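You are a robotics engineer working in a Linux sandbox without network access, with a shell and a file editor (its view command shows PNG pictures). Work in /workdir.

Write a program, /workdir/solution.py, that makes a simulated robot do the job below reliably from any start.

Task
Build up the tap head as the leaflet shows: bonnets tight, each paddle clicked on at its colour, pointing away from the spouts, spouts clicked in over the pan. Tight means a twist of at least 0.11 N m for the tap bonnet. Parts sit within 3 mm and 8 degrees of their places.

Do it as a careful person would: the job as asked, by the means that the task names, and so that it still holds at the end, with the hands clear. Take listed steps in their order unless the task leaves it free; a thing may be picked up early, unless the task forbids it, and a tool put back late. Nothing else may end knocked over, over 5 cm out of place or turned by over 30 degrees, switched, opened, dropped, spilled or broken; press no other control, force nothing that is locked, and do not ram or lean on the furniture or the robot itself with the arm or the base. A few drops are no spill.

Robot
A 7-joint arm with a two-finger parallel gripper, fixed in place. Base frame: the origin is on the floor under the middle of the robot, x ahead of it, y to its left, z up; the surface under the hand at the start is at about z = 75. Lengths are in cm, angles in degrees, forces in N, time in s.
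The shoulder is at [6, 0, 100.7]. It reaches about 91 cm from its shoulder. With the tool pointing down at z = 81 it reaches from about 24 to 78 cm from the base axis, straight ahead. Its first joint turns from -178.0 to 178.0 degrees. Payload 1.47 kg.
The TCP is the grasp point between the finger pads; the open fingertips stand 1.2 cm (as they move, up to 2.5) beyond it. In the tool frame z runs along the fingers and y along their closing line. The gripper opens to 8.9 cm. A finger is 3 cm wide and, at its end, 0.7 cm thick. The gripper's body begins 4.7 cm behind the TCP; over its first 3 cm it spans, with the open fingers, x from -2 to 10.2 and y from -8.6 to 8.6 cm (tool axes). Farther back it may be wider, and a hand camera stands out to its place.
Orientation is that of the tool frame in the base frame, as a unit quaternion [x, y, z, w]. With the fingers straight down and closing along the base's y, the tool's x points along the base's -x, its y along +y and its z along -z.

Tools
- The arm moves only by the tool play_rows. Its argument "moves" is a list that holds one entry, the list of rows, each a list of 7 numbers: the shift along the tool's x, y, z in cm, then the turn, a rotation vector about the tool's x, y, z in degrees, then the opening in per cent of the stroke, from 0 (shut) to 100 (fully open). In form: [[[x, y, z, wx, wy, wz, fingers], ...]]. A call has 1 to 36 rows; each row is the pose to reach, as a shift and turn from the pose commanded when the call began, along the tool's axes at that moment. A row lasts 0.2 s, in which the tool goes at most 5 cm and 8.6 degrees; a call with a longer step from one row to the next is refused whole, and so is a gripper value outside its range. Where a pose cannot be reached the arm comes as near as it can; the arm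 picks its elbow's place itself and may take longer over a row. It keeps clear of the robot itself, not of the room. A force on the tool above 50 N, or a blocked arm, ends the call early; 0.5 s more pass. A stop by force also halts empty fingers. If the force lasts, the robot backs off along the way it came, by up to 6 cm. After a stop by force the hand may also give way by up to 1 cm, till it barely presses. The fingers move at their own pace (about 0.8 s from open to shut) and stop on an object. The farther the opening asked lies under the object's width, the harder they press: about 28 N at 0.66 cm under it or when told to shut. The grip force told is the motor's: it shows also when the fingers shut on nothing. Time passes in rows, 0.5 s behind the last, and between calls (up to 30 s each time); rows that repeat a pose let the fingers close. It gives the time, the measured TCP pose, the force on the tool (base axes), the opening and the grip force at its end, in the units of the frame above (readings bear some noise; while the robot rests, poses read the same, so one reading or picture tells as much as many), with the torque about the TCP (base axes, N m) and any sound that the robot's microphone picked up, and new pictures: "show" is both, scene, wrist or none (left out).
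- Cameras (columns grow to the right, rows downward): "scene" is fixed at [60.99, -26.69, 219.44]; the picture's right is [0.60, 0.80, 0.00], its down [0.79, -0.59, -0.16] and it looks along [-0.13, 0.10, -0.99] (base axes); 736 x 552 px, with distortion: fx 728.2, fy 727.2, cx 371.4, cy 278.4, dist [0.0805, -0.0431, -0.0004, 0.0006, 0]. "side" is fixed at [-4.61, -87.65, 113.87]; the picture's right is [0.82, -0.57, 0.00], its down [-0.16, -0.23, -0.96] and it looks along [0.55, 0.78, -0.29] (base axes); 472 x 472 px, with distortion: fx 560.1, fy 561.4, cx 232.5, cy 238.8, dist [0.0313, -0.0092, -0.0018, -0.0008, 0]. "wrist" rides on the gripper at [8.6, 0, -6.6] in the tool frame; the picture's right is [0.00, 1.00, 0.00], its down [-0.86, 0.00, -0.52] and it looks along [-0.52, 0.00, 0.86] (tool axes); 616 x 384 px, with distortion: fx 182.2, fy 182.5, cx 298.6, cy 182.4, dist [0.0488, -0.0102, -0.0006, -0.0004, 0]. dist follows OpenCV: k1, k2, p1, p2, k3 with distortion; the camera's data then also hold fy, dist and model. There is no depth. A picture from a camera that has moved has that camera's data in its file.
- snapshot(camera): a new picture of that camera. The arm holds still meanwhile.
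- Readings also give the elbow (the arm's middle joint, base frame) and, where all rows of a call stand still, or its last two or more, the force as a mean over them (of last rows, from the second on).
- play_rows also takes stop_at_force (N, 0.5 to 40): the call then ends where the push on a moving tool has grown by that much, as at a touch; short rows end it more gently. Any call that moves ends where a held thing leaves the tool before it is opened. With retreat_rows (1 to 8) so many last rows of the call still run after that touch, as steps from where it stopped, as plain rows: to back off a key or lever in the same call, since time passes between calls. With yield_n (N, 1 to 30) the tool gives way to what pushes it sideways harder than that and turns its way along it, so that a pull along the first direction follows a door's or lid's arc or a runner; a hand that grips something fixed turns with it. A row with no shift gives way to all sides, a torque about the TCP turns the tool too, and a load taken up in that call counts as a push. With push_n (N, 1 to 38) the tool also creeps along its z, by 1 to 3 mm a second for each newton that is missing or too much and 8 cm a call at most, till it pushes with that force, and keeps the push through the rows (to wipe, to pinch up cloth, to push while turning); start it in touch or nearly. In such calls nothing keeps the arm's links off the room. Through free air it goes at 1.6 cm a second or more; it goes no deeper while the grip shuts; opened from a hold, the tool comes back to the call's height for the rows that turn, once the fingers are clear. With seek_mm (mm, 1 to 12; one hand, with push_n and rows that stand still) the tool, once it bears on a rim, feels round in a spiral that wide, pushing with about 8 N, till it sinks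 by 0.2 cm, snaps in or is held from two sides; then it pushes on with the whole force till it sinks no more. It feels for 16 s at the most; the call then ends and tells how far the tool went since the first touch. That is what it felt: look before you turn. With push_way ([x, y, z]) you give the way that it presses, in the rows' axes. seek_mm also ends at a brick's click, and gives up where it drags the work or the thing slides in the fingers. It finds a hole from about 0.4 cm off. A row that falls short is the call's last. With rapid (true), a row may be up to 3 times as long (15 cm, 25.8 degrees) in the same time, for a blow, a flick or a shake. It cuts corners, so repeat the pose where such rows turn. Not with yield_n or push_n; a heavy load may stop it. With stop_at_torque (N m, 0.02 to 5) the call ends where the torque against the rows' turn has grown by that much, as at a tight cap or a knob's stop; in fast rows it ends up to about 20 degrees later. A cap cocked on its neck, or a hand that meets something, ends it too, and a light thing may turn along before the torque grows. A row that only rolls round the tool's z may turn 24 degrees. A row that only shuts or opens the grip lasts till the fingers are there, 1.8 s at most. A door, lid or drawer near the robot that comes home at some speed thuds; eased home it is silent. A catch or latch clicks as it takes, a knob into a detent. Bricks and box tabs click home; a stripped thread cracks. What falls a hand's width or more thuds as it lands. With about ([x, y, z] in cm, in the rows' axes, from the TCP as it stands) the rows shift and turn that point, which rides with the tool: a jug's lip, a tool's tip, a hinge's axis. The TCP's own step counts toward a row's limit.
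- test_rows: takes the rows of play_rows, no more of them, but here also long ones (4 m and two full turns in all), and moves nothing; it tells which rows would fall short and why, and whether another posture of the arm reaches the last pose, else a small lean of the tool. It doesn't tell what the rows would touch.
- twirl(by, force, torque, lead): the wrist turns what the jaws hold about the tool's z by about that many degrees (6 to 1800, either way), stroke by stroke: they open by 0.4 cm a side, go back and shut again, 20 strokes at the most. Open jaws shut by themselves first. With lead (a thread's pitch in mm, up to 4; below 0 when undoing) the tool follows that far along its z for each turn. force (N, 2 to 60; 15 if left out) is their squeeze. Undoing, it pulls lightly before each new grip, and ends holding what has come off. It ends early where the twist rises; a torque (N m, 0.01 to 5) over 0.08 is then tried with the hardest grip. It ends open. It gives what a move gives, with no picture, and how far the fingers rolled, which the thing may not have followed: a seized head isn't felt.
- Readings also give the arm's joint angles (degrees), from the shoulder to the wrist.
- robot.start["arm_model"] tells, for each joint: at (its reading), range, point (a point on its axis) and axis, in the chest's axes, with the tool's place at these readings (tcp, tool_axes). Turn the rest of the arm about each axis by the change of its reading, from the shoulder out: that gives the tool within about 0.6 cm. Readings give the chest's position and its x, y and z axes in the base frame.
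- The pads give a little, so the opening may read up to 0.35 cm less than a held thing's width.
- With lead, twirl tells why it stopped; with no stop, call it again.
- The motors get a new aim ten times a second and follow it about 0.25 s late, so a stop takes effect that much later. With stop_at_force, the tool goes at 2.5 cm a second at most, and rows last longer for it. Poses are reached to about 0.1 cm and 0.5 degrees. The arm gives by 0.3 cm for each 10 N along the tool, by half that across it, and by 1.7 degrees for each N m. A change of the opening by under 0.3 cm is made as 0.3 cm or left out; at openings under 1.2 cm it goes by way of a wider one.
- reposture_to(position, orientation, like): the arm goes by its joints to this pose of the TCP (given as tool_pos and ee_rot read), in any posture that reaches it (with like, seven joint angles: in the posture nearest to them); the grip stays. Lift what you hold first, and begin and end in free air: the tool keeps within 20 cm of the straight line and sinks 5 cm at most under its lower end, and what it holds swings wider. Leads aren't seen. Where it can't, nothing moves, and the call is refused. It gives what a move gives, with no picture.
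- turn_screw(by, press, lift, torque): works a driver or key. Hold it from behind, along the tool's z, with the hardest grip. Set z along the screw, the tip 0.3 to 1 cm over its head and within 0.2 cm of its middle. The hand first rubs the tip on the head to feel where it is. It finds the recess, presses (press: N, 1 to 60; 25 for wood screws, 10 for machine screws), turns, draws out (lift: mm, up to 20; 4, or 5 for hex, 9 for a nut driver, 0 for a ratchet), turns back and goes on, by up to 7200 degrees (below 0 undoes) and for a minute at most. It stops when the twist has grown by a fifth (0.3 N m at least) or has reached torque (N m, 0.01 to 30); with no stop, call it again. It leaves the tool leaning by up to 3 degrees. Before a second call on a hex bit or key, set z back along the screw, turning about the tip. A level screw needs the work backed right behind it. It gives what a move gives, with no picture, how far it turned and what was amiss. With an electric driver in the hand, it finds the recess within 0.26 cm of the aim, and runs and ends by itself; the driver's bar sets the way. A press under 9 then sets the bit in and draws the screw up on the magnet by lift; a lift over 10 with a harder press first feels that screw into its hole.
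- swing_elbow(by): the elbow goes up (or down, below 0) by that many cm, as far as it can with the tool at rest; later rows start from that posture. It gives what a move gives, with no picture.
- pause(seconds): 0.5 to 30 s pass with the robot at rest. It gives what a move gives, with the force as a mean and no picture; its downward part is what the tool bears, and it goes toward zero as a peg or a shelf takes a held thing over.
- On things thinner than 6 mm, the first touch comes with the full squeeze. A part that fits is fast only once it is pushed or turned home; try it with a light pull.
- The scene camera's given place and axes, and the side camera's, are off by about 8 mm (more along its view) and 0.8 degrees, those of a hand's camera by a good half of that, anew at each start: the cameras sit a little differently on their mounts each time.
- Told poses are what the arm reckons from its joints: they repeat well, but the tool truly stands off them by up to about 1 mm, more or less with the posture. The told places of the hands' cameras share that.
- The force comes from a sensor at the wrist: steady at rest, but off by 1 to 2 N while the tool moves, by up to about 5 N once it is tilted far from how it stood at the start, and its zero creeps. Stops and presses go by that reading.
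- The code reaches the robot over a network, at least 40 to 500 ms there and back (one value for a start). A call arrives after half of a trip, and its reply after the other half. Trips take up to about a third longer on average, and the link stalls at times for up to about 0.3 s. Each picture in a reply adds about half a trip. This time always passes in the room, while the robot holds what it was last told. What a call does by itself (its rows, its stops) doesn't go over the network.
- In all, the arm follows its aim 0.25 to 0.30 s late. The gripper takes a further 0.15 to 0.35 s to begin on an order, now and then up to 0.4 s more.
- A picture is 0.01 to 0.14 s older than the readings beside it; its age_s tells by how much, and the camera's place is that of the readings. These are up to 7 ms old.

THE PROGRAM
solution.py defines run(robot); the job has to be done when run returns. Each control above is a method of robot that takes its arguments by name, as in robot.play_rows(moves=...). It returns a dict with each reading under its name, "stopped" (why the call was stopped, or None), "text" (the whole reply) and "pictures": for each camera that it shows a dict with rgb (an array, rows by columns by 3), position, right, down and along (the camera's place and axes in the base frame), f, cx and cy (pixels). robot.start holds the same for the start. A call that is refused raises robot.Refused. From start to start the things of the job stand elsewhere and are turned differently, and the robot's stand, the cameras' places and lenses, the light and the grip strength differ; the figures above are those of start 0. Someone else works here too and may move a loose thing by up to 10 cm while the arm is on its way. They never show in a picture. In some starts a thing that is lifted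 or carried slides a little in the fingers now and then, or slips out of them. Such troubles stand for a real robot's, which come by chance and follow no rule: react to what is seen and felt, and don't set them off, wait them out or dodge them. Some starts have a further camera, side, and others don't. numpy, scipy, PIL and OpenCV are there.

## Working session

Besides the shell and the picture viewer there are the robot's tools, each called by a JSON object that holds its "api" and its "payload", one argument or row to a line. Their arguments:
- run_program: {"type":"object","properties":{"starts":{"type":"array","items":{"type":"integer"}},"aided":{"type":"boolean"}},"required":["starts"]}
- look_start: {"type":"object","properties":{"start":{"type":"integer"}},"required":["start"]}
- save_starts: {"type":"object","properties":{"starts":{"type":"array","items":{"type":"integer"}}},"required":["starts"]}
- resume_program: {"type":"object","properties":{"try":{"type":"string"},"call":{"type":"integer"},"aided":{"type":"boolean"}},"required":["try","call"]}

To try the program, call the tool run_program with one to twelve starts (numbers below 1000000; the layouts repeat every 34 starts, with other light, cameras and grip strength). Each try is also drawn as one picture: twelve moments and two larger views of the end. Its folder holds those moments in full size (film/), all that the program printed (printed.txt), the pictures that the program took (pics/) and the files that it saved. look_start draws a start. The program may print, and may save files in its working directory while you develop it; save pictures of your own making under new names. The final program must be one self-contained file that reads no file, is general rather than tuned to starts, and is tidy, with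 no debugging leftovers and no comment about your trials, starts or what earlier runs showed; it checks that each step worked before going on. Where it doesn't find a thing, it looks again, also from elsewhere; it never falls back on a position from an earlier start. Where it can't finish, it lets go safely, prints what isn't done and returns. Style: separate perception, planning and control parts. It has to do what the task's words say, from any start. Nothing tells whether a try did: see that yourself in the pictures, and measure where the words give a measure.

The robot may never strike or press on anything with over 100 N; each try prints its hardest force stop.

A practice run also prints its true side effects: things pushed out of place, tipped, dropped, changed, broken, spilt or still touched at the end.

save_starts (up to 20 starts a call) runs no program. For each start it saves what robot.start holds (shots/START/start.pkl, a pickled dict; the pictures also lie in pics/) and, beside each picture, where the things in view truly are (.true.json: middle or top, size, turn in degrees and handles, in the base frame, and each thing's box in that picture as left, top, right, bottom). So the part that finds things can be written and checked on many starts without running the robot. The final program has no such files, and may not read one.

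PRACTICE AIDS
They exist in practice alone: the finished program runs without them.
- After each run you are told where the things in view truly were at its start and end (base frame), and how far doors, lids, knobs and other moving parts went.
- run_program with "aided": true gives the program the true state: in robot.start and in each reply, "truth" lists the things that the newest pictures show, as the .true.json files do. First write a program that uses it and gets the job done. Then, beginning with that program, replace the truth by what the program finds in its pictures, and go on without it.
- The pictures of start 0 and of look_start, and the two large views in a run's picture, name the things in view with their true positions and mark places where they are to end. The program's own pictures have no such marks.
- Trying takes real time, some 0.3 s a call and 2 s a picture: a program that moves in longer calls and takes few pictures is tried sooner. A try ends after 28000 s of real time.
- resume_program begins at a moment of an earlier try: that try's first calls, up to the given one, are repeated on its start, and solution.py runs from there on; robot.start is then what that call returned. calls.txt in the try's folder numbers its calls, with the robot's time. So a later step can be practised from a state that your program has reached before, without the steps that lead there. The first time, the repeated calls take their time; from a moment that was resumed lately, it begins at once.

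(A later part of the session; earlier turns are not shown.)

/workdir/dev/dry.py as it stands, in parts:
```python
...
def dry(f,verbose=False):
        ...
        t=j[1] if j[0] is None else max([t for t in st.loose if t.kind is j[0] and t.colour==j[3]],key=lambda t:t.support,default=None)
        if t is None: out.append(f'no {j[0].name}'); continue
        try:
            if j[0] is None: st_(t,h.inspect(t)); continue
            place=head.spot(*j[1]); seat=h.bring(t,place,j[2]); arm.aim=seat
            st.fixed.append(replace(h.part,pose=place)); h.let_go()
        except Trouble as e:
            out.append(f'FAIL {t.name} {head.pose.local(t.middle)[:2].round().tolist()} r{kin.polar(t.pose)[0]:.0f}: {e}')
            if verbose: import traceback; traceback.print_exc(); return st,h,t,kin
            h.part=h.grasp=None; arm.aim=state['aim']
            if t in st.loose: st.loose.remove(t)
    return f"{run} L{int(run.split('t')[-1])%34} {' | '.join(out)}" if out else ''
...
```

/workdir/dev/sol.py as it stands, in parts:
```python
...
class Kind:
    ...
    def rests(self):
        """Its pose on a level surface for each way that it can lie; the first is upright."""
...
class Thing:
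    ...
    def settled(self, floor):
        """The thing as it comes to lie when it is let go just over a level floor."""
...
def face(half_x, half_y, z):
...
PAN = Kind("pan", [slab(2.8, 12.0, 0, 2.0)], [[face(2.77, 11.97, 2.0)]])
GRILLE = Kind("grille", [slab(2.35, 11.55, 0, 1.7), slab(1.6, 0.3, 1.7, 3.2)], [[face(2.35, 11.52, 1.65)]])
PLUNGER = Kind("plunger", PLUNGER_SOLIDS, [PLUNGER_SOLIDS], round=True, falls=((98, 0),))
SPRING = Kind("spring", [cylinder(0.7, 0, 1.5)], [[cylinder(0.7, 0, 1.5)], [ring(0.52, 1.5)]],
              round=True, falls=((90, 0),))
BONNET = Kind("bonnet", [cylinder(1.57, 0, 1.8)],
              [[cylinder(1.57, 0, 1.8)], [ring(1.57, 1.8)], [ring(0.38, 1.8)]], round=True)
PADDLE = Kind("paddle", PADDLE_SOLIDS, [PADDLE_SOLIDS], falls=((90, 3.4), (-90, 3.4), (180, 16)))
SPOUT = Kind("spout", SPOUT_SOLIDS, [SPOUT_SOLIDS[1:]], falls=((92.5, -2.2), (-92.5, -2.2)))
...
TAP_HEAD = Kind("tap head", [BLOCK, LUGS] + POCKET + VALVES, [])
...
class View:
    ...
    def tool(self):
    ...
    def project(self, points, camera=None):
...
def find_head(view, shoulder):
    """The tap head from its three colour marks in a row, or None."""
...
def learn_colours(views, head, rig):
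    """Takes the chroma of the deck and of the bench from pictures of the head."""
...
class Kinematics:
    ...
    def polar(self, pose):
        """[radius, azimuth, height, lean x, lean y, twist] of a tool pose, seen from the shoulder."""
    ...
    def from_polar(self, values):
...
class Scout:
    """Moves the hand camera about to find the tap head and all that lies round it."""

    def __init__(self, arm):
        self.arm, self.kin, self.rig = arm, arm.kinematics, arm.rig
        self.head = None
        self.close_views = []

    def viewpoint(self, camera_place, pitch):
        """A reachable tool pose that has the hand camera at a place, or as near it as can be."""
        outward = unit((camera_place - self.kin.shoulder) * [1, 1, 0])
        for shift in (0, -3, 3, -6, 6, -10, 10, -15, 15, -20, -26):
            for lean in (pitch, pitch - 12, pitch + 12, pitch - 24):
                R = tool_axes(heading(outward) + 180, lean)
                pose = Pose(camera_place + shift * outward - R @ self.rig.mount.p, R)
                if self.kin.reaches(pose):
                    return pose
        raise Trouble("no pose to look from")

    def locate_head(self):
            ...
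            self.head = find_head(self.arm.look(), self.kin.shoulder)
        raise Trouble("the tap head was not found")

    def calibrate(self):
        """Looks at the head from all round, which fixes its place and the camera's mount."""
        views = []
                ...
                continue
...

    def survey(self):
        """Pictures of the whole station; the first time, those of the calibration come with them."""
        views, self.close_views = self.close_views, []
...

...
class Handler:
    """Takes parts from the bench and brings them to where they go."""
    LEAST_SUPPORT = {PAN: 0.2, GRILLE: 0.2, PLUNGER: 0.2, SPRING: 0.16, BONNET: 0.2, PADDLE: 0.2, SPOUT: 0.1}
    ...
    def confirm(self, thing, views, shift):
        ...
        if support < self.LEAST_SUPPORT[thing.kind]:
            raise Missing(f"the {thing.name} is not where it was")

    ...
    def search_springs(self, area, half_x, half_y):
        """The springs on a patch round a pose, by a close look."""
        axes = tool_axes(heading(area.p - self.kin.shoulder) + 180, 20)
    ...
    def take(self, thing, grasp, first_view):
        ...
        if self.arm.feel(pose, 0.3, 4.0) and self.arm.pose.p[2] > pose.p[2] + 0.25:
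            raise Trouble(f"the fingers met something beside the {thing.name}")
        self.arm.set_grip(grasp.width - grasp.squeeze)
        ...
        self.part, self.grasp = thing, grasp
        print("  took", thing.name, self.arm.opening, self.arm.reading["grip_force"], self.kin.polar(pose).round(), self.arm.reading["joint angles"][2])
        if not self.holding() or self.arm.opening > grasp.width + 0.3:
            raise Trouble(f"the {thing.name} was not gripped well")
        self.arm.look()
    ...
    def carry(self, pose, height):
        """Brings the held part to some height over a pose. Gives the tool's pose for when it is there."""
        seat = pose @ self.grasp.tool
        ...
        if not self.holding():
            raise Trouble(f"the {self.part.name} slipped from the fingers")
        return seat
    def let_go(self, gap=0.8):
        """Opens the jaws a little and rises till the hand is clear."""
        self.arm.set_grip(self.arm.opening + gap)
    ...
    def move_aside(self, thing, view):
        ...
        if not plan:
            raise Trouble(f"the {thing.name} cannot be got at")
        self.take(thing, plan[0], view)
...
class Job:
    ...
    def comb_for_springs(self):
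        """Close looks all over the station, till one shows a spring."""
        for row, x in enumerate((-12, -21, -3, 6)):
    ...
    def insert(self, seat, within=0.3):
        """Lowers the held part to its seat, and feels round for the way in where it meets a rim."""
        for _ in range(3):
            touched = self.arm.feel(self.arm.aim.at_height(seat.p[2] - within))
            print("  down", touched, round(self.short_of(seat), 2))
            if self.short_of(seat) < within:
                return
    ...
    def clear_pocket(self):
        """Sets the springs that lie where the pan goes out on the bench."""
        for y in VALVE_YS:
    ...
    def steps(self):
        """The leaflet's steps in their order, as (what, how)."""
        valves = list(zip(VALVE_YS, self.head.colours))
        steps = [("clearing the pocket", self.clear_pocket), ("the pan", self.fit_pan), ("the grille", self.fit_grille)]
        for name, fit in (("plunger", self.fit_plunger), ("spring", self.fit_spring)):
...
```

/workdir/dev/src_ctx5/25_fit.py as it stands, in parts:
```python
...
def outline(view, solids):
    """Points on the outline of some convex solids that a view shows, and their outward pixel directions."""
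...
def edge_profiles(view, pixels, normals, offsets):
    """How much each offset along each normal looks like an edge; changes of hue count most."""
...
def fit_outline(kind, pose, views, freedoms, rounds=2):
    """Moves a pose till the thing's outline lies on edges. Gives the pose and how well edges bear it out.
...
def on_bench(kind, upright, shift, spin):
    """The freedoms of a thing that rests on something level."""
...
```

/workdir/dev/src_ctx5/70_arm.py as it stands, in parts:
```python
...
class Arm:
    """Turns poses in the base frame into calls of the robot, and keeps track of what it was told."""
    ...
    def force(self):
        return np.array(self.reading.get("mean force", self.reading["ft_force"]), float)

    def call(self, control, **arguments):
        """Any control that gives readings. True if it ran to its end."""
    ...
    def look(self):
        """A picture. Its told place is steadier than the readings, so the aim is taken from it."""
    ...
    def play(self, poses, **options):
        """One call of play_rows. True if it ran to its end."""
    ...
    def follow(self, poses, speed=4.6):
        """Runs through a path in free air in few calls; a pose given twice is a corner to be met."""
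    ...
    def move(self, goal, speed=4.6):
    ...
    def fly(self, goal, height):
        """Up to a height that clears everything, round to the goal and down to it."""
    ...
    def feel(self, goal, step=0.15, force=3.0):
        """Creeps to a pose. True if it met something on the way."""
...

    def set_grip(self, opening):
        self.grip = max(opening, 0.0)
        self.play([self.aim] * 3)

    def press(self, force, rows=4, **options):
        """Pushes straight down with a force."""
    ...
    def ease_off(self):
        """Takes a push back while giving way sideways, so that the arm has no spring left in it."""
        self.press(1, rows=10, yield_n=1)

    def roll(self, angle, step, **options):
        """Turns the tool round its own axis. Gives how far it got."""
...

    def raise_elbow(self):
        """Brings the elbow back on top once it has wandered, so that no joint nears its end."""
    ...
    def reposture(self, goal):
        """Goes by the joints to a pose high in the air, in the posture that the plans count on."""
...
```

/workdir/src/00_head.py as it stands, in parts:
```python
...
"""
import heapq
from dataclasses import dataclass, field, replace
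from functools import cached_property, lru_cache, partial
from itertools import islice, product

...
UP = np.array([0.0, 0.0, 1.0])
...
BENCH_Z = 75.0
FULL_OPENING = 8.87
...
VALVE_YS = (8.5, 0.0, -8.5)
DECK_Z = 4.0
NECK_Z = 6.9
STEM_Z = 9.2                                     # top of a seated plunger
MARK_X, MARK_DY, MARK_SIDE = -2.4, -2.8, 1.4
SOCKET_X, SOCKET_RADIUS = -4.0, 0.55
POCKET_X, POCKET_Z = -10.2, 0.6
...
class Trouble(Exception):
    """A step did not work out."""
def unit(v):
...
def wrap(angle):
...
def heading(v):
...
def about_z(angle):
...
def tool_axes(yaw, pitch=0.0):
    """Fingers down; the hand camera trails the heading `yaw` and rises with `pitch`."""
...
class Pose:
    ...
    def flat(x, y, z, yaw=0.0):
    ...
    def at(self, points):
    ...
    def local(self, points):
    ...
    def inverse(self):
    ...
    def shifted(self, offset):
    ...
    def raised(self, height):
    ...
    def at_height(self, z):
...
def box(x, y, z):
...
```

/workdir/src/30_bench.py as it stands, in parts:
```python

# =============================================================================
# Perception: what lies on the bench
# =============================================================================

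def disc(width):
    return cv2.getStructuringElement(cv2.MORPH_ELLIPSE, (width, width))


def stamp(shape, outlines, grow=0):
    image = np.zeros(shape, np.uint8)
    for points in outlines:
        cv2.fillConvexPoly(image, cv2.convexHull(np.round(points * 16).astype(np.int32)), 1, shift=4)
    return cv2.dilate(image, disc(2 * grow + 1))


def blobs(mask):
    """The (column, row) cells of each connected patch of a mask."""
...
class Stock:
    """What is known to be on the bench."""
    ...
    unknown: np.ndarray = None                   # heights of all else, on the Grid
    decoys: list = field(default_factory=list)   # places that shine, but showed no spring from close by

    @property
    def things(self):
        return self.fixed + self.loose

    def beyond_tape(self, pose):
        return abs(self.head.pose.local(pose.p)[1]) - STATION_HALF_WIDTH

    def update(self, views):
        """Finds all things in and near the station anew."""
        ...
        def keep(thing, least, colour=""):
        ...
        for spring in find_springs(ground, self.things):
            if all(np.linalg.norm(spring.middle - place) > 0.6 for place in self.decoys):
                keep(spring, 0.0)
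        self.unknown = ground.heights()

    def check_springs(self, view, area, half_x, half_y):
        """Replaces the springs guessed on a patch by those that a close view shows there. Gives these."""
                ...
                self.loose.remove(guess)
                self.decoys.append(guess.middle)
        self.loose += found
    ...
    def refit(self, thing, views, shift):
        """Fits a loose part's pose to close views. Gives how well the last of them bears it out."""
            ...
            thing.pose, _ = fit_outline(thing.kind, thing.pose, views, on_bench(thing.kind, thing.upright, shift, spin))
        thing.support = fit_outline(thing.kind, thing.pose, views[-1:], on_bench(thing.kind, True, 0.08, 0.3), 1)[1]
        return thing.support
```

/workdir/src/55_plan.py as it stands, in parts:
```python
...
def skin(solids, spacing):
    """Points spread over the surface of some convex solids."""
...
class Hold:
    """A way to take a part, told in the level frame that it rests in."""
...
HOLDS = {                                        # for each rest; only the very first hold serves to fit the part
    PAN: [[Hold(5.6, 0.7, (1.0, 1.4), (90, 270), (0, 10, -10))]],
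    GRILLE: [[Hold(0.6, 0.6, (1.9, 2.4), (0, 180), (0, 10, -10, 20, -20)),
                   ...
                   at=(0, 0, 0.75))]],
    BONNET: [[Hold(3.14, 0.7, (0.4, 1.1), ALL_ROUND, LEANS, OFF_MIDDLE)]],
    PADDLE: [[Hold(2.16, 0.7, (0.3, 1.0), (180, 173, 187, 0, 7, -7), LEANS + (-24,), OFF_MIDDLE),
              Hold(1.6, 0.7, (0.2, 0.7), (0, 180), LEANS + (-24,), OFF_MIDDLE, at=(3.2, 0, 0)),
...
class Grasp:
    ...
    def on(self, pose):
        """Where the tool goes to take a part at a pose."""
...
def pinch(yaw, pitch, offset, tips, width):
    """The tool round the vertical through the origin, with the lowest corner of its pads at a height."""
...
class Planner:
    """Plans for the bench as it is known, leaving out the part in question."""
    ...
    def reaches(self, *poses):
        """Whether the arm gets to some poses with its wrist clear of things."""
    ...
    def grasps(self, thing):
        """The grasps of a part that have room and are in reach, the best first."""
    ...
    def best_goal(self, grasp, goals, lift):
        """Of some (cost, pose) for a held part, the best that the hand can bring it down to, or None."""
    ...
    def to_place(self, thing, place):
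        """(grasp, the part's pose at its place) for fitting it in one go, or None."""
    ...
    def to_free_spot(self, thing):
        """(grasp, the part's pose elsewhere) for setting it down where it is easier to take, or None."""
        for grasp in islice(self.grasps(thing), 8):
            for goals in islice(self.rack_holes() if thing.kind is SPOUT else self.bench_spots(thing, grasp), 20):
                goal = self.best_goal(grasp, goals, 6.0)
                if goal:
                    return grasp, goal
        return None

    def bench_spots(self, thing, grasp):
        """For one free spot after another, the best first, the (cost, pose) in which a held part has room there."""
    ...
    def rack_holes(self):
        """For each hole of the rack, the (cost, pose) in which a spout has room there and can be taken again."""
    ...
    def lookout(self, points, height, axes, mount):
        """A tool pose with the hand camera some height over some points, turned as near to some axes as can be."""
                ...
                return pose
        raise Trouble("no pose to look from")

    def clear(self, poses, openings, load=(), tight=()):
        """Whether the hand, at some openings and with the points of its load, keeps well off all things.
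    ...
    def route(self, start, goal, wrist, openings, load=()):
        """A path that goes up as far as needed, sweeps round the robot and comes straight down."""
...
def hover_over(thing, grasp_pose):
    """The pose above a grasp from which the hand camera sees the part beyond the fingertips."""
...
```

View /workdir/v/a.png

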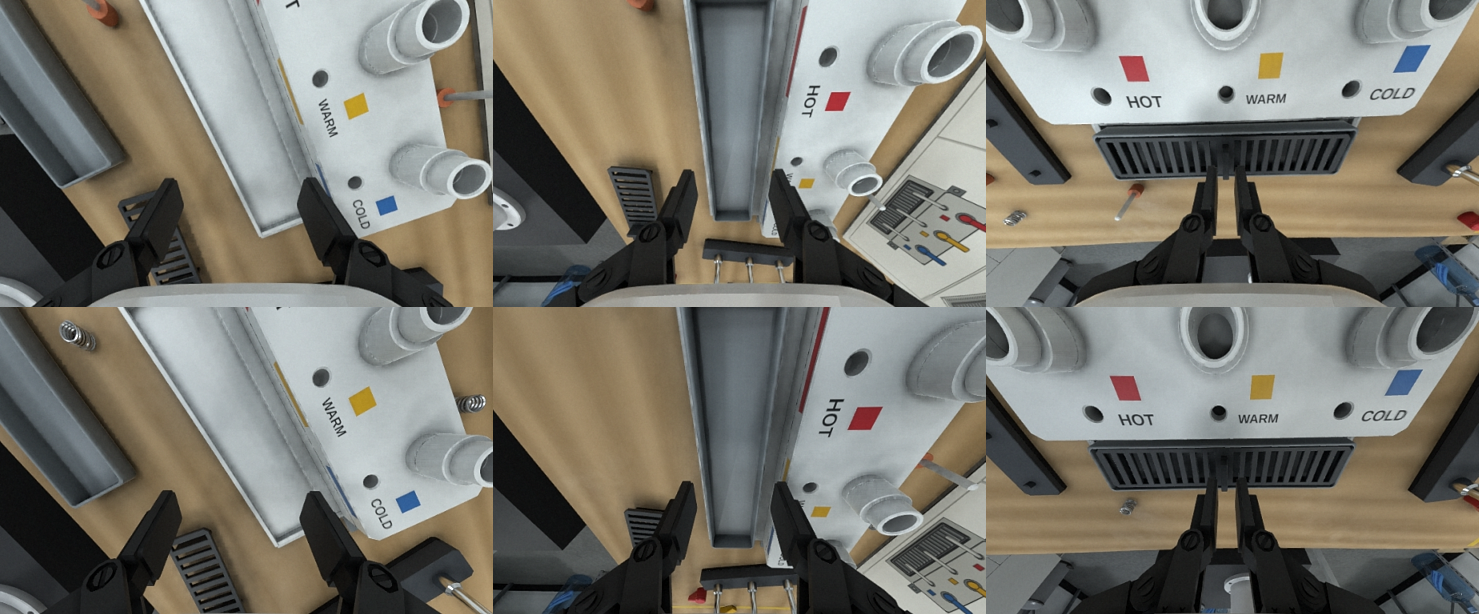

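```bash
cd /workdir && cat > src/80_job.py <<'E'
# =============================================================================
# Control: looking round
# =============================================================================

class Scout:
    """Moves the hand camera about to find the tap head and all that lies round it."""
    SHIFTS = ((0, 0), (-4, 8), (3, -8), (-7, -4), (6, 4))       # each survey looks from other places than the last

    def __init__(self, arm):
        self.arm, self.kin, self.rig = arm, arm.kinematics, arm.rig
        self.head = None
        self.close_views = []
        self.shifts = cycle(self.SHIFTS)

    def viewpoint(self, camera_place, pitch):
        """A reachable tool pose that has the hand camera at a place, or as near it as can be."""
        outward = unit((camera_place - self.kin.shoulder) * [1, 1, 0])
        for shift in (0, -3, 3, -6, 6, -10, 10, -15, 15, -20, 20, -26, -34):
            for lean in (pitch, pitch - 12, pitch + 12, pitch - 24):
                R = tool_axes(heading(outward) + 180, lean)
                pose = Pose(camera_place + shift * outward - R @ self.rig.mount.p, R)
                if self.kin.reaches(pose):
                    return pose
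        raise Trouble("no pose to look from")

    def locate_head(self):
        self.head = find_head(self.arm.look(), self.kin.shoulder)
        facing = heading((self.head.pose if self.head else self.arm.pose).p - self.kin.shoulder)
        self.arm.reposture(self.kin.from_polar([42.0, facing, BENCH_Z + 34, 0.0, 0.0, 180.0]))
        for azimuth in (facing, 0, 40, -40, 80, -80, 20, -20, 60, -60):
            if self.head and self.calibrate():
                return self.head
            place = self.kin.shoulder + about_z(azimuth)[:, 0] * 50
            self.arm.fly(self.viewpoint(np.r_[place[:2], BENCH_Z + 36], 25), BENCH_Z + 26)
            self.head = find_head(self.arm.look(), self.kin.shoulder)
        raise Trouble("the tap head was not found")

    def calibrate(self):
        """Looks at the head from all round, which fixes its place and the camera's mount."""
        views = []
        for yaw, pitch, distance in ((180, 20, 24), (60, 0, 21), (100, 25, 19), (140, -15, 22), (180, 0, 19),
                                     (220, -15, 22), (260, 25, 19), (300, 0, 21)):
            R = tool_axes(self.head.pose.yaw + yaw, pitch)
            camera = self.head.pose.at([-4.0, -1.4, DECK_Z]) - distance * (R @ self.rig.mount.R[:, 2])
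            pose = Pose(camera - R @ self.rig.mount.p, R)
            if not self.kin.reaches(pose):
                continue
            self.arm.fly(pose, BENCH_Z + (14 if views else 26))
            views.append(self.arm.look())
            if len(views) == 1:
                self.head = find_head(views[0], self.kin.shoulder)
                if not self.head:
                    return False
        if len(views) < 5 or calibrate(views, self.head, self.rig) > 0.6:
            return False
        learn_colours(views, self.head, self.rig)
        self.close_views = views
        return True

    def survey(self):
        """Pictures of the whole station; the first time, those of the calibration come with them."""
        views, self.close_views = self.close_views, []
        side = 1 if self.head.pose.local(self.arm.aim.p)[1] > 0 else -1
        dx, dy = next(self.shifts)
        self.arm.grip = FULL_OPENING
        for x, pitch, ys in ((min(3 + dx, 4), 25, (42, 21, 0, -21, -42)), (-16 + dx, 10, (-42, -21, 0, 21, 42))):
            for y in ys:
                camera = self.head.pose.at([x, side * np.clip(y + dy, -45, 45), 27])
                self.arm.fly(self.viewpoint(camera, pitch), BENCH_Z + 17)
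                views.append(self.arm.look())
        return views


# =============================================================================
# Control: taking, inserting and setting down
# =============================================================================

class Handler:
    """Takes parts from the bench and brings them to where they go."""
    LEAST_SUPPORT = {PAN: 0.3, GRILLE: 0.25, PLUNGER: 0.28, SPRING: 0.16, BONNET: 0.36, PADDLE: 0.48, SPOUT: 0.26}

    def __init__(self, arm, stock):
        self.arm, self.kin, self.stock = arm, arm.kinematics, stock
        self.part = self.grasp = None

    def planner(self, without=None):
        return Planner(self.kin, self.stock, without)

    def holding(self):
        return self.part is not None and self.arm.gripping

    def travel(self, goal, opening=None):
        load = [skin(replace(self.part, pose=self.grasp.tool.inverse()).solids, 1.5)] if self.part else []
        openings = {self.arm.opening, opening or self.arm.opening}
        path = self.planner().route(self.arm.aim, goal, self.arm.wrist, openings, load)
        self.arm.grip = opening or self.arm.grip
        self.arm.follow(path)

    def look_down(self, points, height, axes=None):
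        """A picture from some height right over some points."""
        axes = tool_axes(heading(points.mean(0) - self.kin.shoulder) + 180, 15) if axes is None else axes
        self.travel(self.planner().lookout(points, height, axes, self.arm.rig.mount), FULL_OPENING)
        return self.arm.look()

    def look_at(self, thing, axes=None):
        """A close picture of a thing from above; a long one lies across it."""
        if thing.kind in (PAN, GRILLE):
            away = abs(wrap(thing.pose.yaw - heading(thing.pose.p - self.kin.shoulder))) < 90
            axes = tool_axes(thing.pose.yaw + 180 * away, 15)
        corners = np.vstack(thing.solids)
        points = box(*zip(corners.min(0)[:2], corners.max(0)[:2]), (thing.top,)) if thing.kind.round else corners
        return self.look_down(points, thing.top + 12 - points[:, 2].mean(), axes)

    def search_springs(self, area, half_x, half_y):
        """The springs on a patch round a pose, by a close look."""
        return self.stock.check_springs(self.look_down(area.at(face(half_x, half_y, 1.5)), 13), area, half_x, half_y)

    def confirm(self, thing, views, shift):
        before = thing.pose
        support = self.stock.refit(thing, views, shift)
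        print("  seen", thing.name, round(support, 2), (thing.pose.p - before.p).round(2)[:2], thing.pose.p.round(2))  # DEV
        if support < self.LEAST_SUPPORT[thing.kind]:
            self.stock.doubt(thing)
            raise Trouble(f"the {thing.name} is not where it was")

    def inspect(self, thing):
        """Makes sure of a loose part and its pose by a close look. Gives the picture."""
        grasp = next(self.planner(thing).grasps(thing), None)
        view = self.look_at(thing, grasp and grasp.on(thing.pose).R)
        self.confirm(thing, [view], 0.8)
        return view

    def take(self, thing, grasp, first_view):
        self.travel(hover_over(thing, grasp.on(thing.pose)), grasp.opening)
        self.confirm(thing, [first_view, self.arm.look()], 0.3)
        racked = thing.kind is SPOUT and thing.upright
        bare_load = self.arm.load() if racked else None
        pose = grasp.on(thing.pose)
        if self.arm.feel(pose, 0.3, 4.0) and self.arm.pose.p[2] > pose.p[2] + 0.25:
            self.stock.doubt(thing)
            raise Trouble(f"the fingers met something beside the {thing.name}")
        self.arm.set_grip(grasp.width - grasp.squeeze)
        print("  took", thing.name, thing.rest, self.arm.opening, self.arm.reading["grip_force"], self.kin.polar(pose).round())  # DEV
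        if not self.arm.gripping or abs(self.arm.opening - grasp.width + 0.15) > 0.5 \
                or thing.kind is PAN and support_of(thing, self.arm.look()) < 0.2:
            self.stock.doubt(thing)
            raise Trouble(f"the {thing.name} was not gripped well")
        if racked:
            self.draw_from_rack(pose @ grasp.tool.inverse(), grasp, bare_load)
        else:
            self.arm.move(self.arm.aim.raised(2.0), 0.7)
        self.stock.loose.remove(thing)
        self.part, self.grasp = thing, grasp
        self.arm.move(self.arm.aim.raised(3.5))

    def draw_from_rack(self, spout, grasp, bare_load):
        """Stands a gripped spout straight in its hole, so that it does not bind, and draws it out."""
        straight = Pose.flat(*(spout.at(0.9 * UP) - 0.9 * UP), spout.yaw) @ grasp.tool
        self.arm.move(straight)
        self.arm.spiral_in(straight, 0.1)
        self.arm.move(straight.raised(2.6), 0.3)
        load = self.arm.load() - bare_load
        print("  load", round(load, 2))  # DEV
        if load > 0.95:
            self.arm.feel(straight)
            raise Trouble("the rack came up with the spout")

    def carry(self, pose, height):
        """Brings the held part to some height over a pose. Gives the tool's pose for when it is there."""
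        seat = pose @ self.grasp.tool
        self.travel(seat.raised(height))
        self.arm.look()
        if not self.holding():
            raise Trouble(f"the {self.part.name} slipped from the fingers")
        return seat

    def short_of(self, seat):
        return self.arm.pose.p[2] - seat.p[2]

    def insert(self, seat, snug, loose, beyond=0.8):
        """Lowers the held part to its seat, and feels round for the way in where it meets a rim.

        It is in when it gets within `snug` of the seat. As it may have slid along the pads, it is also in when it
        gets within `loose` and no deeper, and the way in is also sought a little to either side.
        """
        along_pads = unit(np.cross(seat.R[:, 1], UP))
        for aside in (0.0, 0.55, -0.55):
            if aside:
                self.arm.move(self.arm.aim.raised(0.5))
                self.arm.move(seat.shifted(aside * along_pads).at_height(self.arm.aim.p[2]))
            for _ in range(3):
                touched = self.arm.feel(self.arm.aim.at_height(seat.p[2] - beyond))
                before = self.short_of(seat)
                print("  down", touched, round(before, 2))  # DEV
                if before > snug and self.holding():
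                    self.arm.press(5, seek_mm=4)
                    print("  seek", (self.arm.pose.p - seat.p).round(2), str(self.arm.reading["stopped"])[:70])  # DEV
                if not self.holding():
                    raise Trouble(f"the {self.part.name} slipped from the fingers")
                stuck = before - self.short_of(seat) < 0.15
                if self.short_of(seat) < (loose if stuck else snug):
                    return
                if stuck:
                    break
        raise Trouble(f"the {self.part.name} does not go in")

    def let_go(self, gap=0.8):
        """Opens the jaws a little and rises till the hand is clear."""
        self.arm.set_grip(self.arm.opening + gap)
        self.part = self.grasp = None
        self.rise()

    def rise(self):
        planner = self.planner()
        poses = [self.arm.aim.raised(height) for height in range(3, 17)]
        self.arm.move(next((pose for pose in poses if planner.clear([pose], [0.0, 4.0, FULL_OPENING])), poses[-1]), 2.0)

    def set_down(self, pose):
        """Puts the held part on the bench, or a spout in the rack. Gives it as it should then lie."""
        seat = self.carry(pose, 3.0)
        thing = replace(self.part, pose=pose)
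        if thing.kind is SPOUT:
            self.insert(seat, 0.4, 1.0)
        else:
            self.arm.feel(seat.raised(-0.8), 0.15, 2.5)
            thing = thing.settled(BENCH_Z)
        self.stock.loose.append(thing)
        self.let_go()
        return thing

    def move_aside(self, thing, view):
        plan = self.planner(thing).to_free_spot(thing)
        if not plan:
            self.stock.doubt(thing)
            raise Trouble(f"the {thing.name} cannot be got at")
        self.take(thing, plan[0], view)
        return self.set_down(plan[1])

    def free_the_hand(self):
        """Sets down what the hand holds, if anything, and leaves it open and clear of all things."""
        if self.holding():
            self.rise()
            self.set_down(self.planner().free_goal(self.part, self.grasp) or self.part.pose)
        else:
            self.let_go()


# =============================================================================
# Control: the job
# =============================================================================

class Job:
    TRIES = 7                                    # for each step

    def __init__(self, robot):
        self.arm = Arm(robot)
        self.scout = Scout(self.arm)
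        self.head = self.stock = self.hands = None
        self.again = False                       # whether the step in hand has failed before

    # ---- finding and fetching ----

    def begin(self):
        self.head = self.scout.locate_head()
        self.stock = Stock(self.head, [Thing(TAP_HEAD, self.head.pose)])
        self.hands = Handler(self.arm, self.stock)
        self.look_round()

    def look_round(self):
        self.stock.update(self.scout.survey())

    def choose(self, part):
        """The likeliest of the loose things that may serve as a part."""
        things = [thing for thing in self.stock.loose if thing.kind is part.kind and thing.colour == part.colour]
        if part.kind is SPRING and all(self.stock.doubts(thing) for thing in things):
            things = self.comb_for_springs() or things
        if not things:
            raise Trouble(f"no {part.name} is in sight")
        return max(things, key=self.stock.promise)

    def comb_for_springs(self):
        """Close looks all over the station, till one shows a spring."""
        for row, x in enumerate((-12, -21, -3, 6)):
            for y in range(-40, 41, 10):
                with suppress(Trouble):
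                    springs = self.hands.search_springs(self.head.spot(x, y * (-1) ** row, 0), 4.5, 5.0)
                    if springs := [spring for spring in springs if not self.stock.doubts(spring)]:
                        return springs
        return []

    def fetch(self, part, place, height):
        """Holds a part at some height over a place; one that lies awkwardly is first set down elsewhere."""
        thing = self.choose(part)
        for _ in range(6):
            view = self.hands.inspect(thing)
            plan = self.hands.planner(thing).to_place(thing, place)
            if plan:
                self.hands.take(thing, plan[0], view)
                return self.hands.carry(plan[1], height)
            may_topple = not thing.upright and part.kind in (PLUNGER, PADDLE)
            thing = self.hands.move_aside(thing, view)
            if may_topple:
                self.look_round()
                thing = self.choose(part)
        raise Trouble(f"no grasp fits the {part.name}")

    def clear_pocket(self):
        """Sets the springs that lie where the pan goes out on the bench."""
        for y in VALVE_YS:
            area = self.head.spot(POCKET_X, y, POCKET_Z)
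            for _ in range(4):
                springs = [spring for spring in self.hands.search_springs(area, 3.6, 4.8)
                           if (np.abs(self.head.pose.local(spring.middle)[:2] - [POCKET_X, 0]) < [4.3, 13.4]).all()]
                if not springs:
                    break
                spring = max(springs, key=self.stock.promise)
                self.hands.move_aside(spring, self.hands.inspect(spring))

    # ---- fitting ----

    def in_place(self, part):
        """Whether a close look shows a part at its place. One that lies beside it is noted as loose."""
        seen = fitted_part(part, self.hands.look_at(part), self.head)
        if seen and part.kind in (PAN, GRILLE) and np.abs(part.pose.local(seen.pose.p)).max() > 0.27:
            self.stock.loose.append(seen)
            return False
        return seen is not None

    def fit(self, part, bring_home):
        """Has a part brought home, unless it has got there in a failed try, and checks that it is."""
        if self.again and self.in_place(part):
            self.stock.fixed.append(part)
            return
        bring_home(part)
        self.stock.fixed.append(part)
        try:
            self.hands.let_go(0.35 if part.kind is PAN else 0.9)
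            if not self.in_place(part):
                raise Trouble(f"the {part.name} does not show at its place")
        except Trouble:
            self.stock.fixed.remove(part)
            raise

    def seat_pan(self, part):
        off_the_block = -0.08 * part.pose.R[:, 0]
        seat = self.fetch(part, part.pose.shifted(off_the_block), 4.5)
        self.hands.insert(seat, 0.15, 0.9)
        self.arm.spiral_in(seat.shifted(-off_the_block).at_height(self.arm.aim.p[2] + 0.05), 0.0)

    def seat_grille(self, part):
        """The last circling also brings the pan to the middle of its play."""
        seat = self.fetch(part, part.pose, 3.5)
        self.hands.insert(seat, 0.15, 0.9)
        self.arm.spiral_in(seat.at_height(self.arm.aim.p[2] + 0.05), 0.25)

    def seat_plunger(self, part):
        self.hands.insert(self.fetch(part, part.pose, 4.0), 0.3, 1.0)

    def seat_spring(self, part):
        """It is let go with its foot in the valve's neck, and sinks the rest of the way."""
        self.hands.insert(self.fetch(part, part.pose.raised(0.65), 4.0), 0.2, 0.9, beyond=0.2)

    def seat_bonnet(self, part):
        self.hands.insert(self.fetch(part, part.pose, 3.8), 0.3, 0.75)

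    def seat_paddle(self, part):
        self.hands.insert(self.fetch(part, part.pose, 2.6), 0.3, 0.85)

    def seat_spout(self, part):
        seat = self.fetch(part, part.pose, 2.6)
        self.arm.sounds.clear()
        self.hands.insert(seat, 0.1, 0.55, beyond=1.0)
        self.click(part, (19, 26))

    def click(self, part, forces):
        """Presses down, harder if need be, till a part is heard to snap home."""
        for force in forces:
            self.arm.press(force, rows=12, yield_n=2)
            print("  pressed", self.arm.sounds, self.arm.pose.local(part.pose.p).round(2), self.arm.reading["ft_force"])  # DEV
            self.arm.ease_off()
            print("  eased", self.arm.pose.local(part.pose.p).round(2), self.arm.reading["ft_force"])  # DEV
            if any("snap" in sound or "click" in sound for sound in self.arm.sounds):
                return
        raise Trouble(f"the {part.name} did not click home")

    def feel_top(self, top, opening):
        """Sets the fingertips down on a spot. Gives how much higher they met something."""
        pose = top @ pinch(180, 0, 0, 0.0, opening)
        self.hands.travel(pose.raised(3.2), max(opening, 1.4))
        if not opening:
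            self.arm.set_grip(0.0)
        self.arm.look()
        self.arm.feel(pose.raised(-0.6))
        print("  top", round(self.hands.short_of(pose), 2))  # DEV
        return self.hands.short_of(pose)

    def tighten(self, bonnet):
        """Starts the bonnet on its thread under a push, screws it down till it is tight, and feels that it is down."""
        start = Pose.flat(*bonnet.pose.p[:2], self.head.pose.p[2] + THREAD_START_Z)
        grip = start @ pinch(heading(start.p - self.arm.kinematics.shoulder) + 270, 0, 0, 0.4, 3.14)
        self.hands.travel(grip.raised(4.0), 4.4)
        self.arm.look()
        self.arm.feel(grip, 0.4, 4.0)
        self.arm.set_grip(2.4)
        if not self.arm.gripping or self.hands.short_of(grip) > 0.5:
            raise Trouble("the bonnet could not be gripped")
        self.arm.press(5)
        turned = self.arm.roll(200, 12, push_n=5, stop_at_torque=0.12)
        print("  rolled", round(turned), self.arm.reading["stopped"], (self.arm.pose.p - grip.p).round(2))  # DEV
        turned += self.arm.twirl(1200, THREAD_LEAD_MM, torque=0.2)
        print("  twirled", round(turned), self.arm.reading["stopped"], (self.arm.pose.p - grip.p).round(2))  # DEV
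        if "twist" not in str(self.arm.reading["stopped"]):
            raise Trouble("the bonnet did not get tight")
        tight = self.arm.aim
        self.hands.rise()
        if self.feel_top(self.head.spot(0, self.head.pose.local(start.p)[1], THREAD_END_Z + 1.8), 1.4) > 0.3:
            self.hands.rise()
            self.hands.travel(tight.raised(4.0), 4.4)
            self.arm.feel(tight, 0.4, 4.0)
            self.arm.twirl(-turned - 60, -THREAD_LEAD_MM, torque=0.4)
            raise Trouble("the bonnet had bound on its thread")
        bonnet.pose = bonnet.pose.raised(THREAD_END_Z - THREAD_START_Z)
        self.hands.rise()

    def point_paddle(self, paddle):
        """Sees that a paddle on its stem points straight back; the jaws, closing on its lever, bring it round."""
        for _ in range(3):
            seen = fitted_part(paddle, self.hands.look_at(paddle), self.head)
            if not seen:
                raise Trouble(f"the {paddle.name} does not show on its stem")
            if abs(wrap(seen.pose.yaw - paddle.pose.yaw)) < 4.0:
                return
            lever = paddle.pose @ Pose.flat(3.2, 0, 0) @ pinch(180, 0, 0, 0.0, 1.6)
            self.hands.travel(lever.raised(4.0), 5.6)
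            self.arm.feel(lever, 0.3, 3.0)
            self.arm.set_grip(1.7)
            self.hands.let_go()
        raise Trouble(f"the {paddle.name} does not point away from the spouts")

    def click_paddle(self, paddle):
        self.point_paddle(paddle)
        if abs(self.feel_top(paddle.pose.raised(1.9), 0.0)) > 0.5:
            raise Trouble(f"the {paddle.name} is not down on its stem")
        self.arm.sounds.clear()
        self.click(paddle, (32, 37))
        self.hands.rise()

    # ---- the steps, and what to do when one fails ----

    def steps(self):
        """The leaflet's steps in their order, as (what, how)."""
        def fitting(part, bring_home, where=""):
            return f"fitting the {part.name}{where}", partial(self.fit, part, bring_home)

        spot = self.head.spot
        valves = [(y, colour, f" of the {colour} valve") for y, colour in zip(VALVE_YS, self.head.colours)]
        steps = [("clearing the pocket", self.clear_pocket),
                 fitting(Thing(PAN, spot(POCKET_X, 0, POCKET_Z)), self.seat_pan),
                 fitting(Thing(GRILLE, spot(POCKET_X, 0, GRILLE_Z)), self.seat_grille)]
        steps += [fitting(Thing(PLUNGER, spot(0, y, PLUNGER_Z)), self.seat_plunger, where) for y, _, where in valves]
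        steps += [fitting(Thing(SPRING, spot(0, y, SPRING_Z)), self.seat_spring, where) for y, _, where in valves]
        for y, _, where in valves:
            bonnet = Thing(BONNET, spot(0, y, THREAD_START_Z))
            steps += [fitting(bonnet, self.seat_bonnet, where), (f"tightening the bonnet{where}", partial(self.tighten, bonnet))]
        for y, colour, _ in valves:
            paddle = Thing(PADDLE, spot(0, y, PADDLE_Z), colour)
            steps += [fitting(paddle, self.seat_paddle), (f"clicking the {paddle.name} on", partial(self.click_paddle, paddle)),
                      (f"pointing the {paddle.name}", partial(self.point_paddle, paddle))]
        return steps + [fitting(Thing(SPOUT, spot(SOCKET_X, y, SPOUT_Z)), self.seat_spout, where) for y, _, where in valves]

    def persist(self, what, step):
        """Does a step; after each failure it frees the hand, looks round and tries again. True if it worked."""
        print(what)  # DEV
        for attempt in range(self.TRIES):
            try:
                self.again = attempt > 0
                if self.again:
                    self.hands.free_the_hand()
                    self.look_round()
                step()
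                return True
            except Exception as trouble:
                print(f"While {what}: {trouble}")
                isinstance(trouble, Trouble) or print(__import__("traceback").format_exc())  # DEV
        return False

    def stand_clear(self):
        """Ends with an empty hand high over the bench."""
        for _ in range(3):
            with suppress(Trouble):
                if self.hands.part or self.arm.aim.p[2] < BENCH_Z + 14:
                    self.hands.free_the_hand()
                return self.hands.travel(self.arm.aim.at_height(BENCH_Z + 27), FULL_OPENING)

    def do_all(self):
        try:
            self.begin()
        except Trouble as trouble:
            return print(f"Nothing is done: {trouble}.")
        left = self.steps()
        while left and self.persist(*left[0]):
            left.pop(0)
        self.stand_clear()
        print("Not done: " + "; ".join(what for what, _ in left) + "." if left else "The tap head is built up.")


def run(robot):
    Job(robot).do_all()
E
python - <<'E'
import re
def sub(f,a,b):
    s=open(f).read(); assert a in s,(f,a); open(f,'w').write(s.replace(a,b,1))
sub('src/00_head.py','import heapq\n','import heapq\nfrom contextlib import suppress\n')
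sub('src/00_head.py','import islice, product','import cycle, islice, product')
sub('src/00_head.py','STEM_Z = 9.2                                     # top of a seated plunger\n',
 'GRILLE_Z, PLUNGER_Z, SPRING_Z, PADDLE_Z, SPOUT_Z = 1.0, 4.6, 5.8, 7.8, 2.7      # the feet of the fitted parts\nTHREAD_START_Z, THREAD_END_Z, THREAD_LEAD_MM = 6.6, 6.0, 2.0                     # likewise for a bonnet\n')
sub('src/70_arm.py','''    @property
    def force(self):
        return np.array(self.reading.get("mean force", self.reading["ft_force"]), float)
''','''    @property
    def gripping(self):
        """Whether something keeps the jaws from closing as far as they were told."""
        return self.opening > self.grip + 0.15
''')
sub('src/70_arm.py','''    def set_grip(self, opening):
        self.grip = max(opening, 0.0)
''','''    def spiral_in(self, goal, radius):
        """Closes in on a pose in level circles, unless something resists."""
        turns = [goal.shifted(about_z(45 * k)[:, 0] * radius * min(1.0, 2 - k / 8)) for k in range(16 if radius else 0)]
        if not self.play(turns + [goal] * 2, stop_at_force=7):
            self.feel(goal)

    def load(self):
        """How hard the tool is pulled down while it rests."""
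        aim = self.aim
        self.call("pause", seconds=1.0)
        self.aim = aim
        return -self.reading.get("mean force", self.reading["ft_force"])[2]

    def set_grip(self, opening):
        self.grip = float(np.clip(opening, 0.0, FULL_OPENING))
''')
sub('src/70_arm.py','self.press(1, rows=10, yield_n=1)','self.press(1, rows=10, yield_n=2)')
sub('src/70_arm.py','''    def raise_elbow(self):''','''    def twirl(self, angle, lead, torque):
        """Screws what lies between the jaws, and leaves them open. Gives how far the fingers rolled."""
        self.call("twirl", by=angle, force=20, torque=torque, lead=lead)
        self.grip = self.opening
        return self.reading.get("fingers rolled", angle)

    def raise_elbow(self):''')
sub('src/55_plan.py','''        for grasp in islice(self.grasps(thing), 8):
            for goals in islice(self.rack_holes() if thing.kind is SPOUT else self.bench_spots(thing, grasp), 20):
                goal = self.best_goal(grasp, goals, 6.0)
                if goal:
                    return grasp, goal
        return None
''','''        plans = ((grasp, self.free_goal(thing, grasp)) for grasp in islice(self.grasps(thing), 8))
        return next((plan for plan in plans if plan[1]), None)

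    def free_goal(self, thing, grasp):
        """A pose in which a held part can be set down, or None."""
        places = self.rack_holes() if thing.kind is SPOUT else self.bench_spots(thing, grasp)
        return next(filter(None, (self.best_goal(grasp, goals, 6.0) for goals in islice(places, 20))), None)
''')
for a,b in (('PAN: [[Hold(5.6, 0.7,','PAN: [[Hold(5.6, 1.3,'),('BONNET: [[Hold(3.14, 0.7,','BONNET: [[Hold(3.14, 1.3,'),('PADDLE: [[Hold(2.16, 0.7,','PADDLE: [[Hold(2.16, 1.3,')): sub('src/55_plan.py',a,b)
# stock
sub('src/30_bench.py','''    decoys: list = field(default_factory=list)   # places that shine, but showed no spring from close by
''','''    letdowns: list = field(default_factory=list)     # (kind, place) where a part was not found or not got hold of
''')
sub('src/30_bench.py','''    def update(self, views):''','''    def doubt(self, thing):
        self.letdowns.append((thing.kind, thing.middle))

    def doubts(self, thing):
        """How often a part of this kind was looked or reached for at this place in vain."""
        return sum(kind is thing.kind and np.linalg.norm(place - thing.middle) < 0.8 for kind, place in self.letdowns)

    def promise(self, thing):
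        """How good a choice a thing is; those beyond the tape rather belong to others."""
        return thing.support - 0.5 * self.doubts(thing) - 0.05 * max(self.beyond_tape(thing.pose), 0) - 0.3 * (not thing.upright)

    def update(self, views):''')
sub('src/30_bench.py','''            if all(np.linalg.norm(spring.middle - place) > 0.6 for place in self.decoys):
                keep(spring, 0.0)
''','''            keep(spring, 0.0)
''')
sub('src/30_bench.py','self.decoys.append(guess.middle)','self.doubt(guess)')
sub('src/30_bench.py','''        thing.support = fit_outline(thing.kind, thing.pose, views[-1:], on_bench(thing.kind, True, 0.08, 0.3), 1)[1]
''','''        thing.support = support_of(thing, views[-1])
''')
s=open('src/25_fit.py').read().rstrip('\n')+'''


def support_of(thing, view):
    """How well a view bears out a thing's pose. A long thing's ends must show as well as its sides."""
    pose, support = fit_outline(thing.kind, thing.pose, [view], on_bench(thing.kind, True, 0.08, 0.3), 1)
    if thing.kind in (PAN, GRILLE):
        points, normals = outline(view, [pose.at(solid) for solid in thing.kind.looks[0]])
        ends = np.abs(pose.local(points)[:, 0]) < thing.kind.looks[0][0][:, 0].max() - 0.3
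        if ends.sum() > 8:
            edges = edge_profiles(view, view.project(points[ends]), normals[ends], np.arange(-1.0, 1.1, 0.5))
            print("   ends", round(support, 2), round(float(edges.mean(0).max()), 2))  # DEV
            return min(support, float(edges.mean(0).max()))
    return support


'''
open('src/25_fit.py','w').write(s)
open('src/35_check.py','w').write('''
# =============================================================================
# Perception: whether a part is at its place on the head
# =============================================================================

def fitted_part(part, view, head):
    """The part as a view from above shows it at or close by its place, or None."""
    if part.kind in (PLUNGER, SPRING):
        return part
    freedoms = on_bench(part.kind, True, 0.6, 2.0) if part.kind in (PAN, GRILLE, BONNET) else [(np.zeros(3), 20 * UP)]
    pose, support = fit_outline(part.kind, part.pose, [view], freedoms)
    print("  fitted", part.name, round(support, 2), part.pose.local(pose.p).round(2), round(wrap(pose.yaw - part.pose.yaw), 1))  # DEV
    return replace(part, pose=pose, support=support) if part.kind is PADDLE else part


''')
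E
cat /tmp/surveys.out; grep -n "STEM_Z\|\.force\b\|Missing\|decoys" src/*.py; dev/py - <<'E'
from rl import *
l=load('019_start104'); 
for n,kw,r,w in l:
    if n=='twirl' or 'mean' in r.get('text',''): print(n,[k for k in r]); print(r['text'][:600]); break
for n,kw,r,w in l:
    if 'seek_mm' in kw: print(r['stopped'], [x for x in r['text'].splitlines() if x.split(':')[0] not in ('tool_pos','ee_rot','elbow')][-3:]); 
E
```

```text
014_start10 0 false yellow paddle[21, -44]0.56 | false spring[-14, 20]0.25 | false spring[0, 22]0.24
015_start34 0 false yellow paddle[20, -44]0.43
015_start36 0 false yellow paddle[23, -44]0.55 | false spring[-13, 21]0.25
015_start39 0 false yellow paddle[23, 43]0.45 | false yellow paddle[23, -44]0.56
015_start45 0 false yellow paddle[23, -44]0.52
015_start48 0 false yellow paddle[23, 43]0.42
015_start50 0 false yellow paddle[25, -44]0.54 | false spring[-18, 23]0.25 | false spring[-3, 25]0.24
015_start55 0 false yellow paddle[23, -44]0.51
015_start58 0 false yellow paddle[22, -44]0.52
015_start59 0 false yellow paddle[22, -44]0.52
015_start62 0 false yellow paddle[22, -44]0.50 | false spring[-13, 21]0.25 | false spring[5, 43]0.48
015_start66 0 false yellow paddle[21, -44]0.51
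016_start0 0 false yellow paddle[23, 43]0.47 | false spring[-14, 20]0.25
016_start0 1 false yellow paddle[23, 43]0.48 | false spring[-14, 20]0.24
016_start0 2 false yellow paddle[22, 43]0.48 | false spring[-14, 20]0.25
016_start1 2 false yellow paddle[23, -44]0.54
017_start79 0 false yellow paddle[23, -44]0.59
017_start80 0 false yellow paddle[23, -44]0.52 | false spring[-16, 21]0.24
017_start82 0 false yellow paddle[22, 43]0.50 | false spring[-14, 20]0.25 | false spring[-13, 22]0.24
017_start83 0 false yellow paddle[22, -43]0.42
017_start87 0 false yellow paddle[21, -44]0.43
017_start89 0 false yellow paddle[24, -44]0.54 | false spring[-13, 22]0.26
017_start92 0 false yellow paddle[22, -44]0.52
017_start93 0 false yellow paddle[22, -44]0.53
017_start96 0 false yellow paddle[22, -44]0.53 | false spring[-13, 21]0.27 | false spring[5, 43]0.46
018_start102 1 false yellow paddle[22, -44]0.44 | false spring[1, 20]0.25
018_start102 2 false yellow paddle[22, -44]0.44
018_start107 0 false yellow paddle[23, -44]0.52
018_start107 1 false yellow paddle[23, -44]0.53
018_start107 2 false yellow paddle[23, -44]0.51
018_start112 0 false yellow paddle[23, -44]0.58 | false spring[-13, 21]0.26
018_start112 1 false yellow paddle[23, -44]0.58
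018_start112 2 false yellow paddle[23, -44]0.57
018_start113 0 false yellow paddle[22, -44]0.50
018_start113 1 false yellow paddle[22, -44]0.51
018_start113 2 false yellow paddle[22, -44]0.51
018_start116 0 false yellow paddle[22, 43]0.46 | false spring[-14, 20]0.27
018_start116 1 false yellow paddle[22, 43]0.46 | false spring[-14, 20]0.25
018_start116 2 false yellow paddle[22, 43]0.47 | false spring[-14, 20]0.26
018_start134 0 false yellow paddle[23, -44]0.54
018_start134 1 false yellow paddle[23, -44]0.50
018_start134 2 false yellow paddle[24, -44]0.58
019_start104 0 false yellow paddle[23, -44]0.56 | false spring[-13, 21]0.25
019_start104 1 false yellow paddle[23, -44]0.56
019_start105 0 false yellow paddle[22, -44]0.47
019_start107 0 false yellow paddle[23, -44]0.52
019_start107 1 false yellow paddle[23, -44]0.52
019_start107 2 false yellow paddle[23, -44]0.53 | false spring[-22, -34]0.51 | false spring[-21, -40]0.48 | false spring[-21, -33]0.46
019_start108 0 false yellow paddle[22, -44]0.52
019_start108 2 false yellow paddle[23, -44]0.51
019_start109 0 false yellow paddle[21, 43]0.43
019_start109 1 false yellow paddle[21, 43]0.43 | false spring[1, 20]0.27
019_start109 2 false yellow paddle[19, -43]0.43 | false yellow paddle[21, 43]0.43 | false spring[1, 20]0.27
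019_start110 0 false yellow paddle[21, -43]0.45 | false yellow paddle[22, 43]0.43
019_start110 1 false yellow paddle[21, -43]0.43 | false yellow paddle[21, 43]0.42 | false spring[-26, -14]0.51 | false spring[-21, -13]0.42 | false spring[-20, -17]0.49
019_start114 0 false spring[-16, 21]0.27
019_start114 1 false spring[-16, 21]0.27 | false spring[-1, 21]0.25
019_start114 2 false spring[-16, 21]0.26 | false spring[-1, 21]0.25
019_start115 0 false yellow paddle[22, 43]0.45 | false yellow paddle[22, -44]0.57
019_start115 1 false yellow paddle[21, 43]0.46 | false yellow paddle[23, -44]0.57
019_start117 0 false yellow paddle[20, -43]0.46 | false yellow paddle[22, 43]0.44 | false spring[-14, 20]0.24
019_start118 0 false yellow paddle[22, -44]0.50
019_start118 1 false yellow paddle[22, -44]0.48 | false spring[-16, 24]0.25
020_start107 0 false yellow paddle[23, -44]0.52
020_start107 1 false yellow paddle[23, -44]0.52
020_start107 2 false yellow paddle[23, -44]0.52
020_start116 0 false yellow paddle[22, 43]0.46 | false spring[-14, 20]0.26
020_start116 1 false red paddle[2, -29]0.67 | false yellow paddle[22, 43]0.47 | false spring[-14, 20]0.26
020_start116 2 false red paddle[-7, -36]0.65 | false yellow paddle[22, 43]0.46 | false spring[-14, 20]0.25 | false spring[-13, 22]0.24 | false spring[1, 20]0.28
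021_start0 0 false yellow paddle[23, 43]0.48 | false spring[-14, 20]0.26
021_start0 1 MISS spring[-11, 30] | false red paddle[11, -8]0.59 | false yellow paddle[-8, -30]0.70 | false yellow paddle[22, 43]0.48 | false spring[-14, 20]0.25 | false spring[-13, 30]0.57 | false spring[-11, 32]0.46 | false spring[-7, 32]0.39 | false spring[-5, 29]0.53 | false spring[-1, -24]0.40 | false spring[5, 13]0.47 | false spring[6, 11]0.47
021_start1 1 MISS grille[-22, -10] | MISS spout[-2, -24] | MISS spout[3, -21] | false yellow paddle[23, -44]0.51 | false spring[-23, -20]0.30 | false spring[-6, -21]0.30 | false spring[-4, -23]0.36 | false spring[3, -18]0.29 | false spring[3, -20]0.32 | false spring[4, -16]0.33 | false spring[11, -17]0.34
021_start105 0 false yellow paddle[22, -44]0.52
021_start105 1 false red paddle[-17, -32]0.68 | false yellow paddle[-6, -35]0.76 | false yellow paddle[23, -44]0.50 | false blue paddle[-14, 26]0.79 | false plunger[0, -38]0.60 | false spring[-19, 26]0.50 | false spring[-18, 27]0.47 | false spring[-18, 22]0.62 | false spring[-16, 29]0.40 | false spring[-13, 28]0.57 | false spring[1, 19]0.25 | false spring[5, -11]0.38 | false spring[9, -14]0.53
021_start115 0 false yellow paddle[21, 43]0.45 | false yellow paddle[23, -44]0.55
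play_rows ['stopped', 'text', 'clock', 'tool_pos', 'ee_rot', 'ft_force', 'mean force', 'moment', 'opening', 'grip_force', 'joint angles', 'elbow', "joints allow a turn about the tool's z of", 'chest position', 'chest axes', 'truth', 'pictures']
clock: 86.5
tool_pos: [29.95, 23.83, 78.12]
ee_rot: [0.7, 0.714, 0.0, 0.001]
ft_force: [-0.1, -0.4, 0.5]
mean force: [0.06, -0.3, 0.1]
moment: [-0.16, 0.0, -0.02]
opening: 5.6
grip_force: 18.4
joint angles: [47.9, -2.0, -3.1, 155.9, -0.4, 26.2, -46.0]
elbow: [9.0, 2.9, 130.21]
joints allow a turn about the tool's z of: [220.0, -130.0]
chest position: [0.02, 0.01, 100.7]
chest axes: [[1.0, 0.0, 0.0], [0.0, 1.0, 0.0], [0.0, 0.0, 1.0]]
None ['the tool went since the first touch: [-0.37, 0.19, -0.41]', 'chest position: [0.01, 0.01, 100.7]', 'chest axes: [[1.0, 0.0, 0.0001], [0.0, 1.0, 0.0], [-0.0001, 0.0, 1.0]]']
stopped in row 4: it sank and bears again, or is held from two sides; the commanded pose is now the measured one ['chest position: [0.02, 0.01, 100.7]', 'chest axes: [[1.0, 0.0, 0.0], [0.0, 1.0, 0.0], [0.0, 0.0, 1.0]]', 'stopped in row 4: it sank and bears again, or is held from two sides; the commanded pose is now the measured one']
stopped in row 4: it sank and bears again, or is held from two sides; the commanded pose is now the measured one ['chest position: [0.02, 0.01, 100.7]', 'chest axes: [[1.0, 0.0, 0.0], [0.0, 1.0, 0.0], [0.0, 0.0, 1.0]]', 'stopped in row 4: it sank and bears again, or is held from two sides; the commanded pose is now the measured one']
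stopped in row 4: it sank and bears again, or is held from two sides; the commanded pose is now the measured one ['chest position: [0.01, 0.01, 100.7]', 'chest axes: [[1.0, 0.0, 0.0], [0.0, 1.0, 0.0], [0.0, 0.0, 1.0]]', 'stopped in row 4: it sank and bears again, or is held from two sides; the commanded pose is now the measured one']
```

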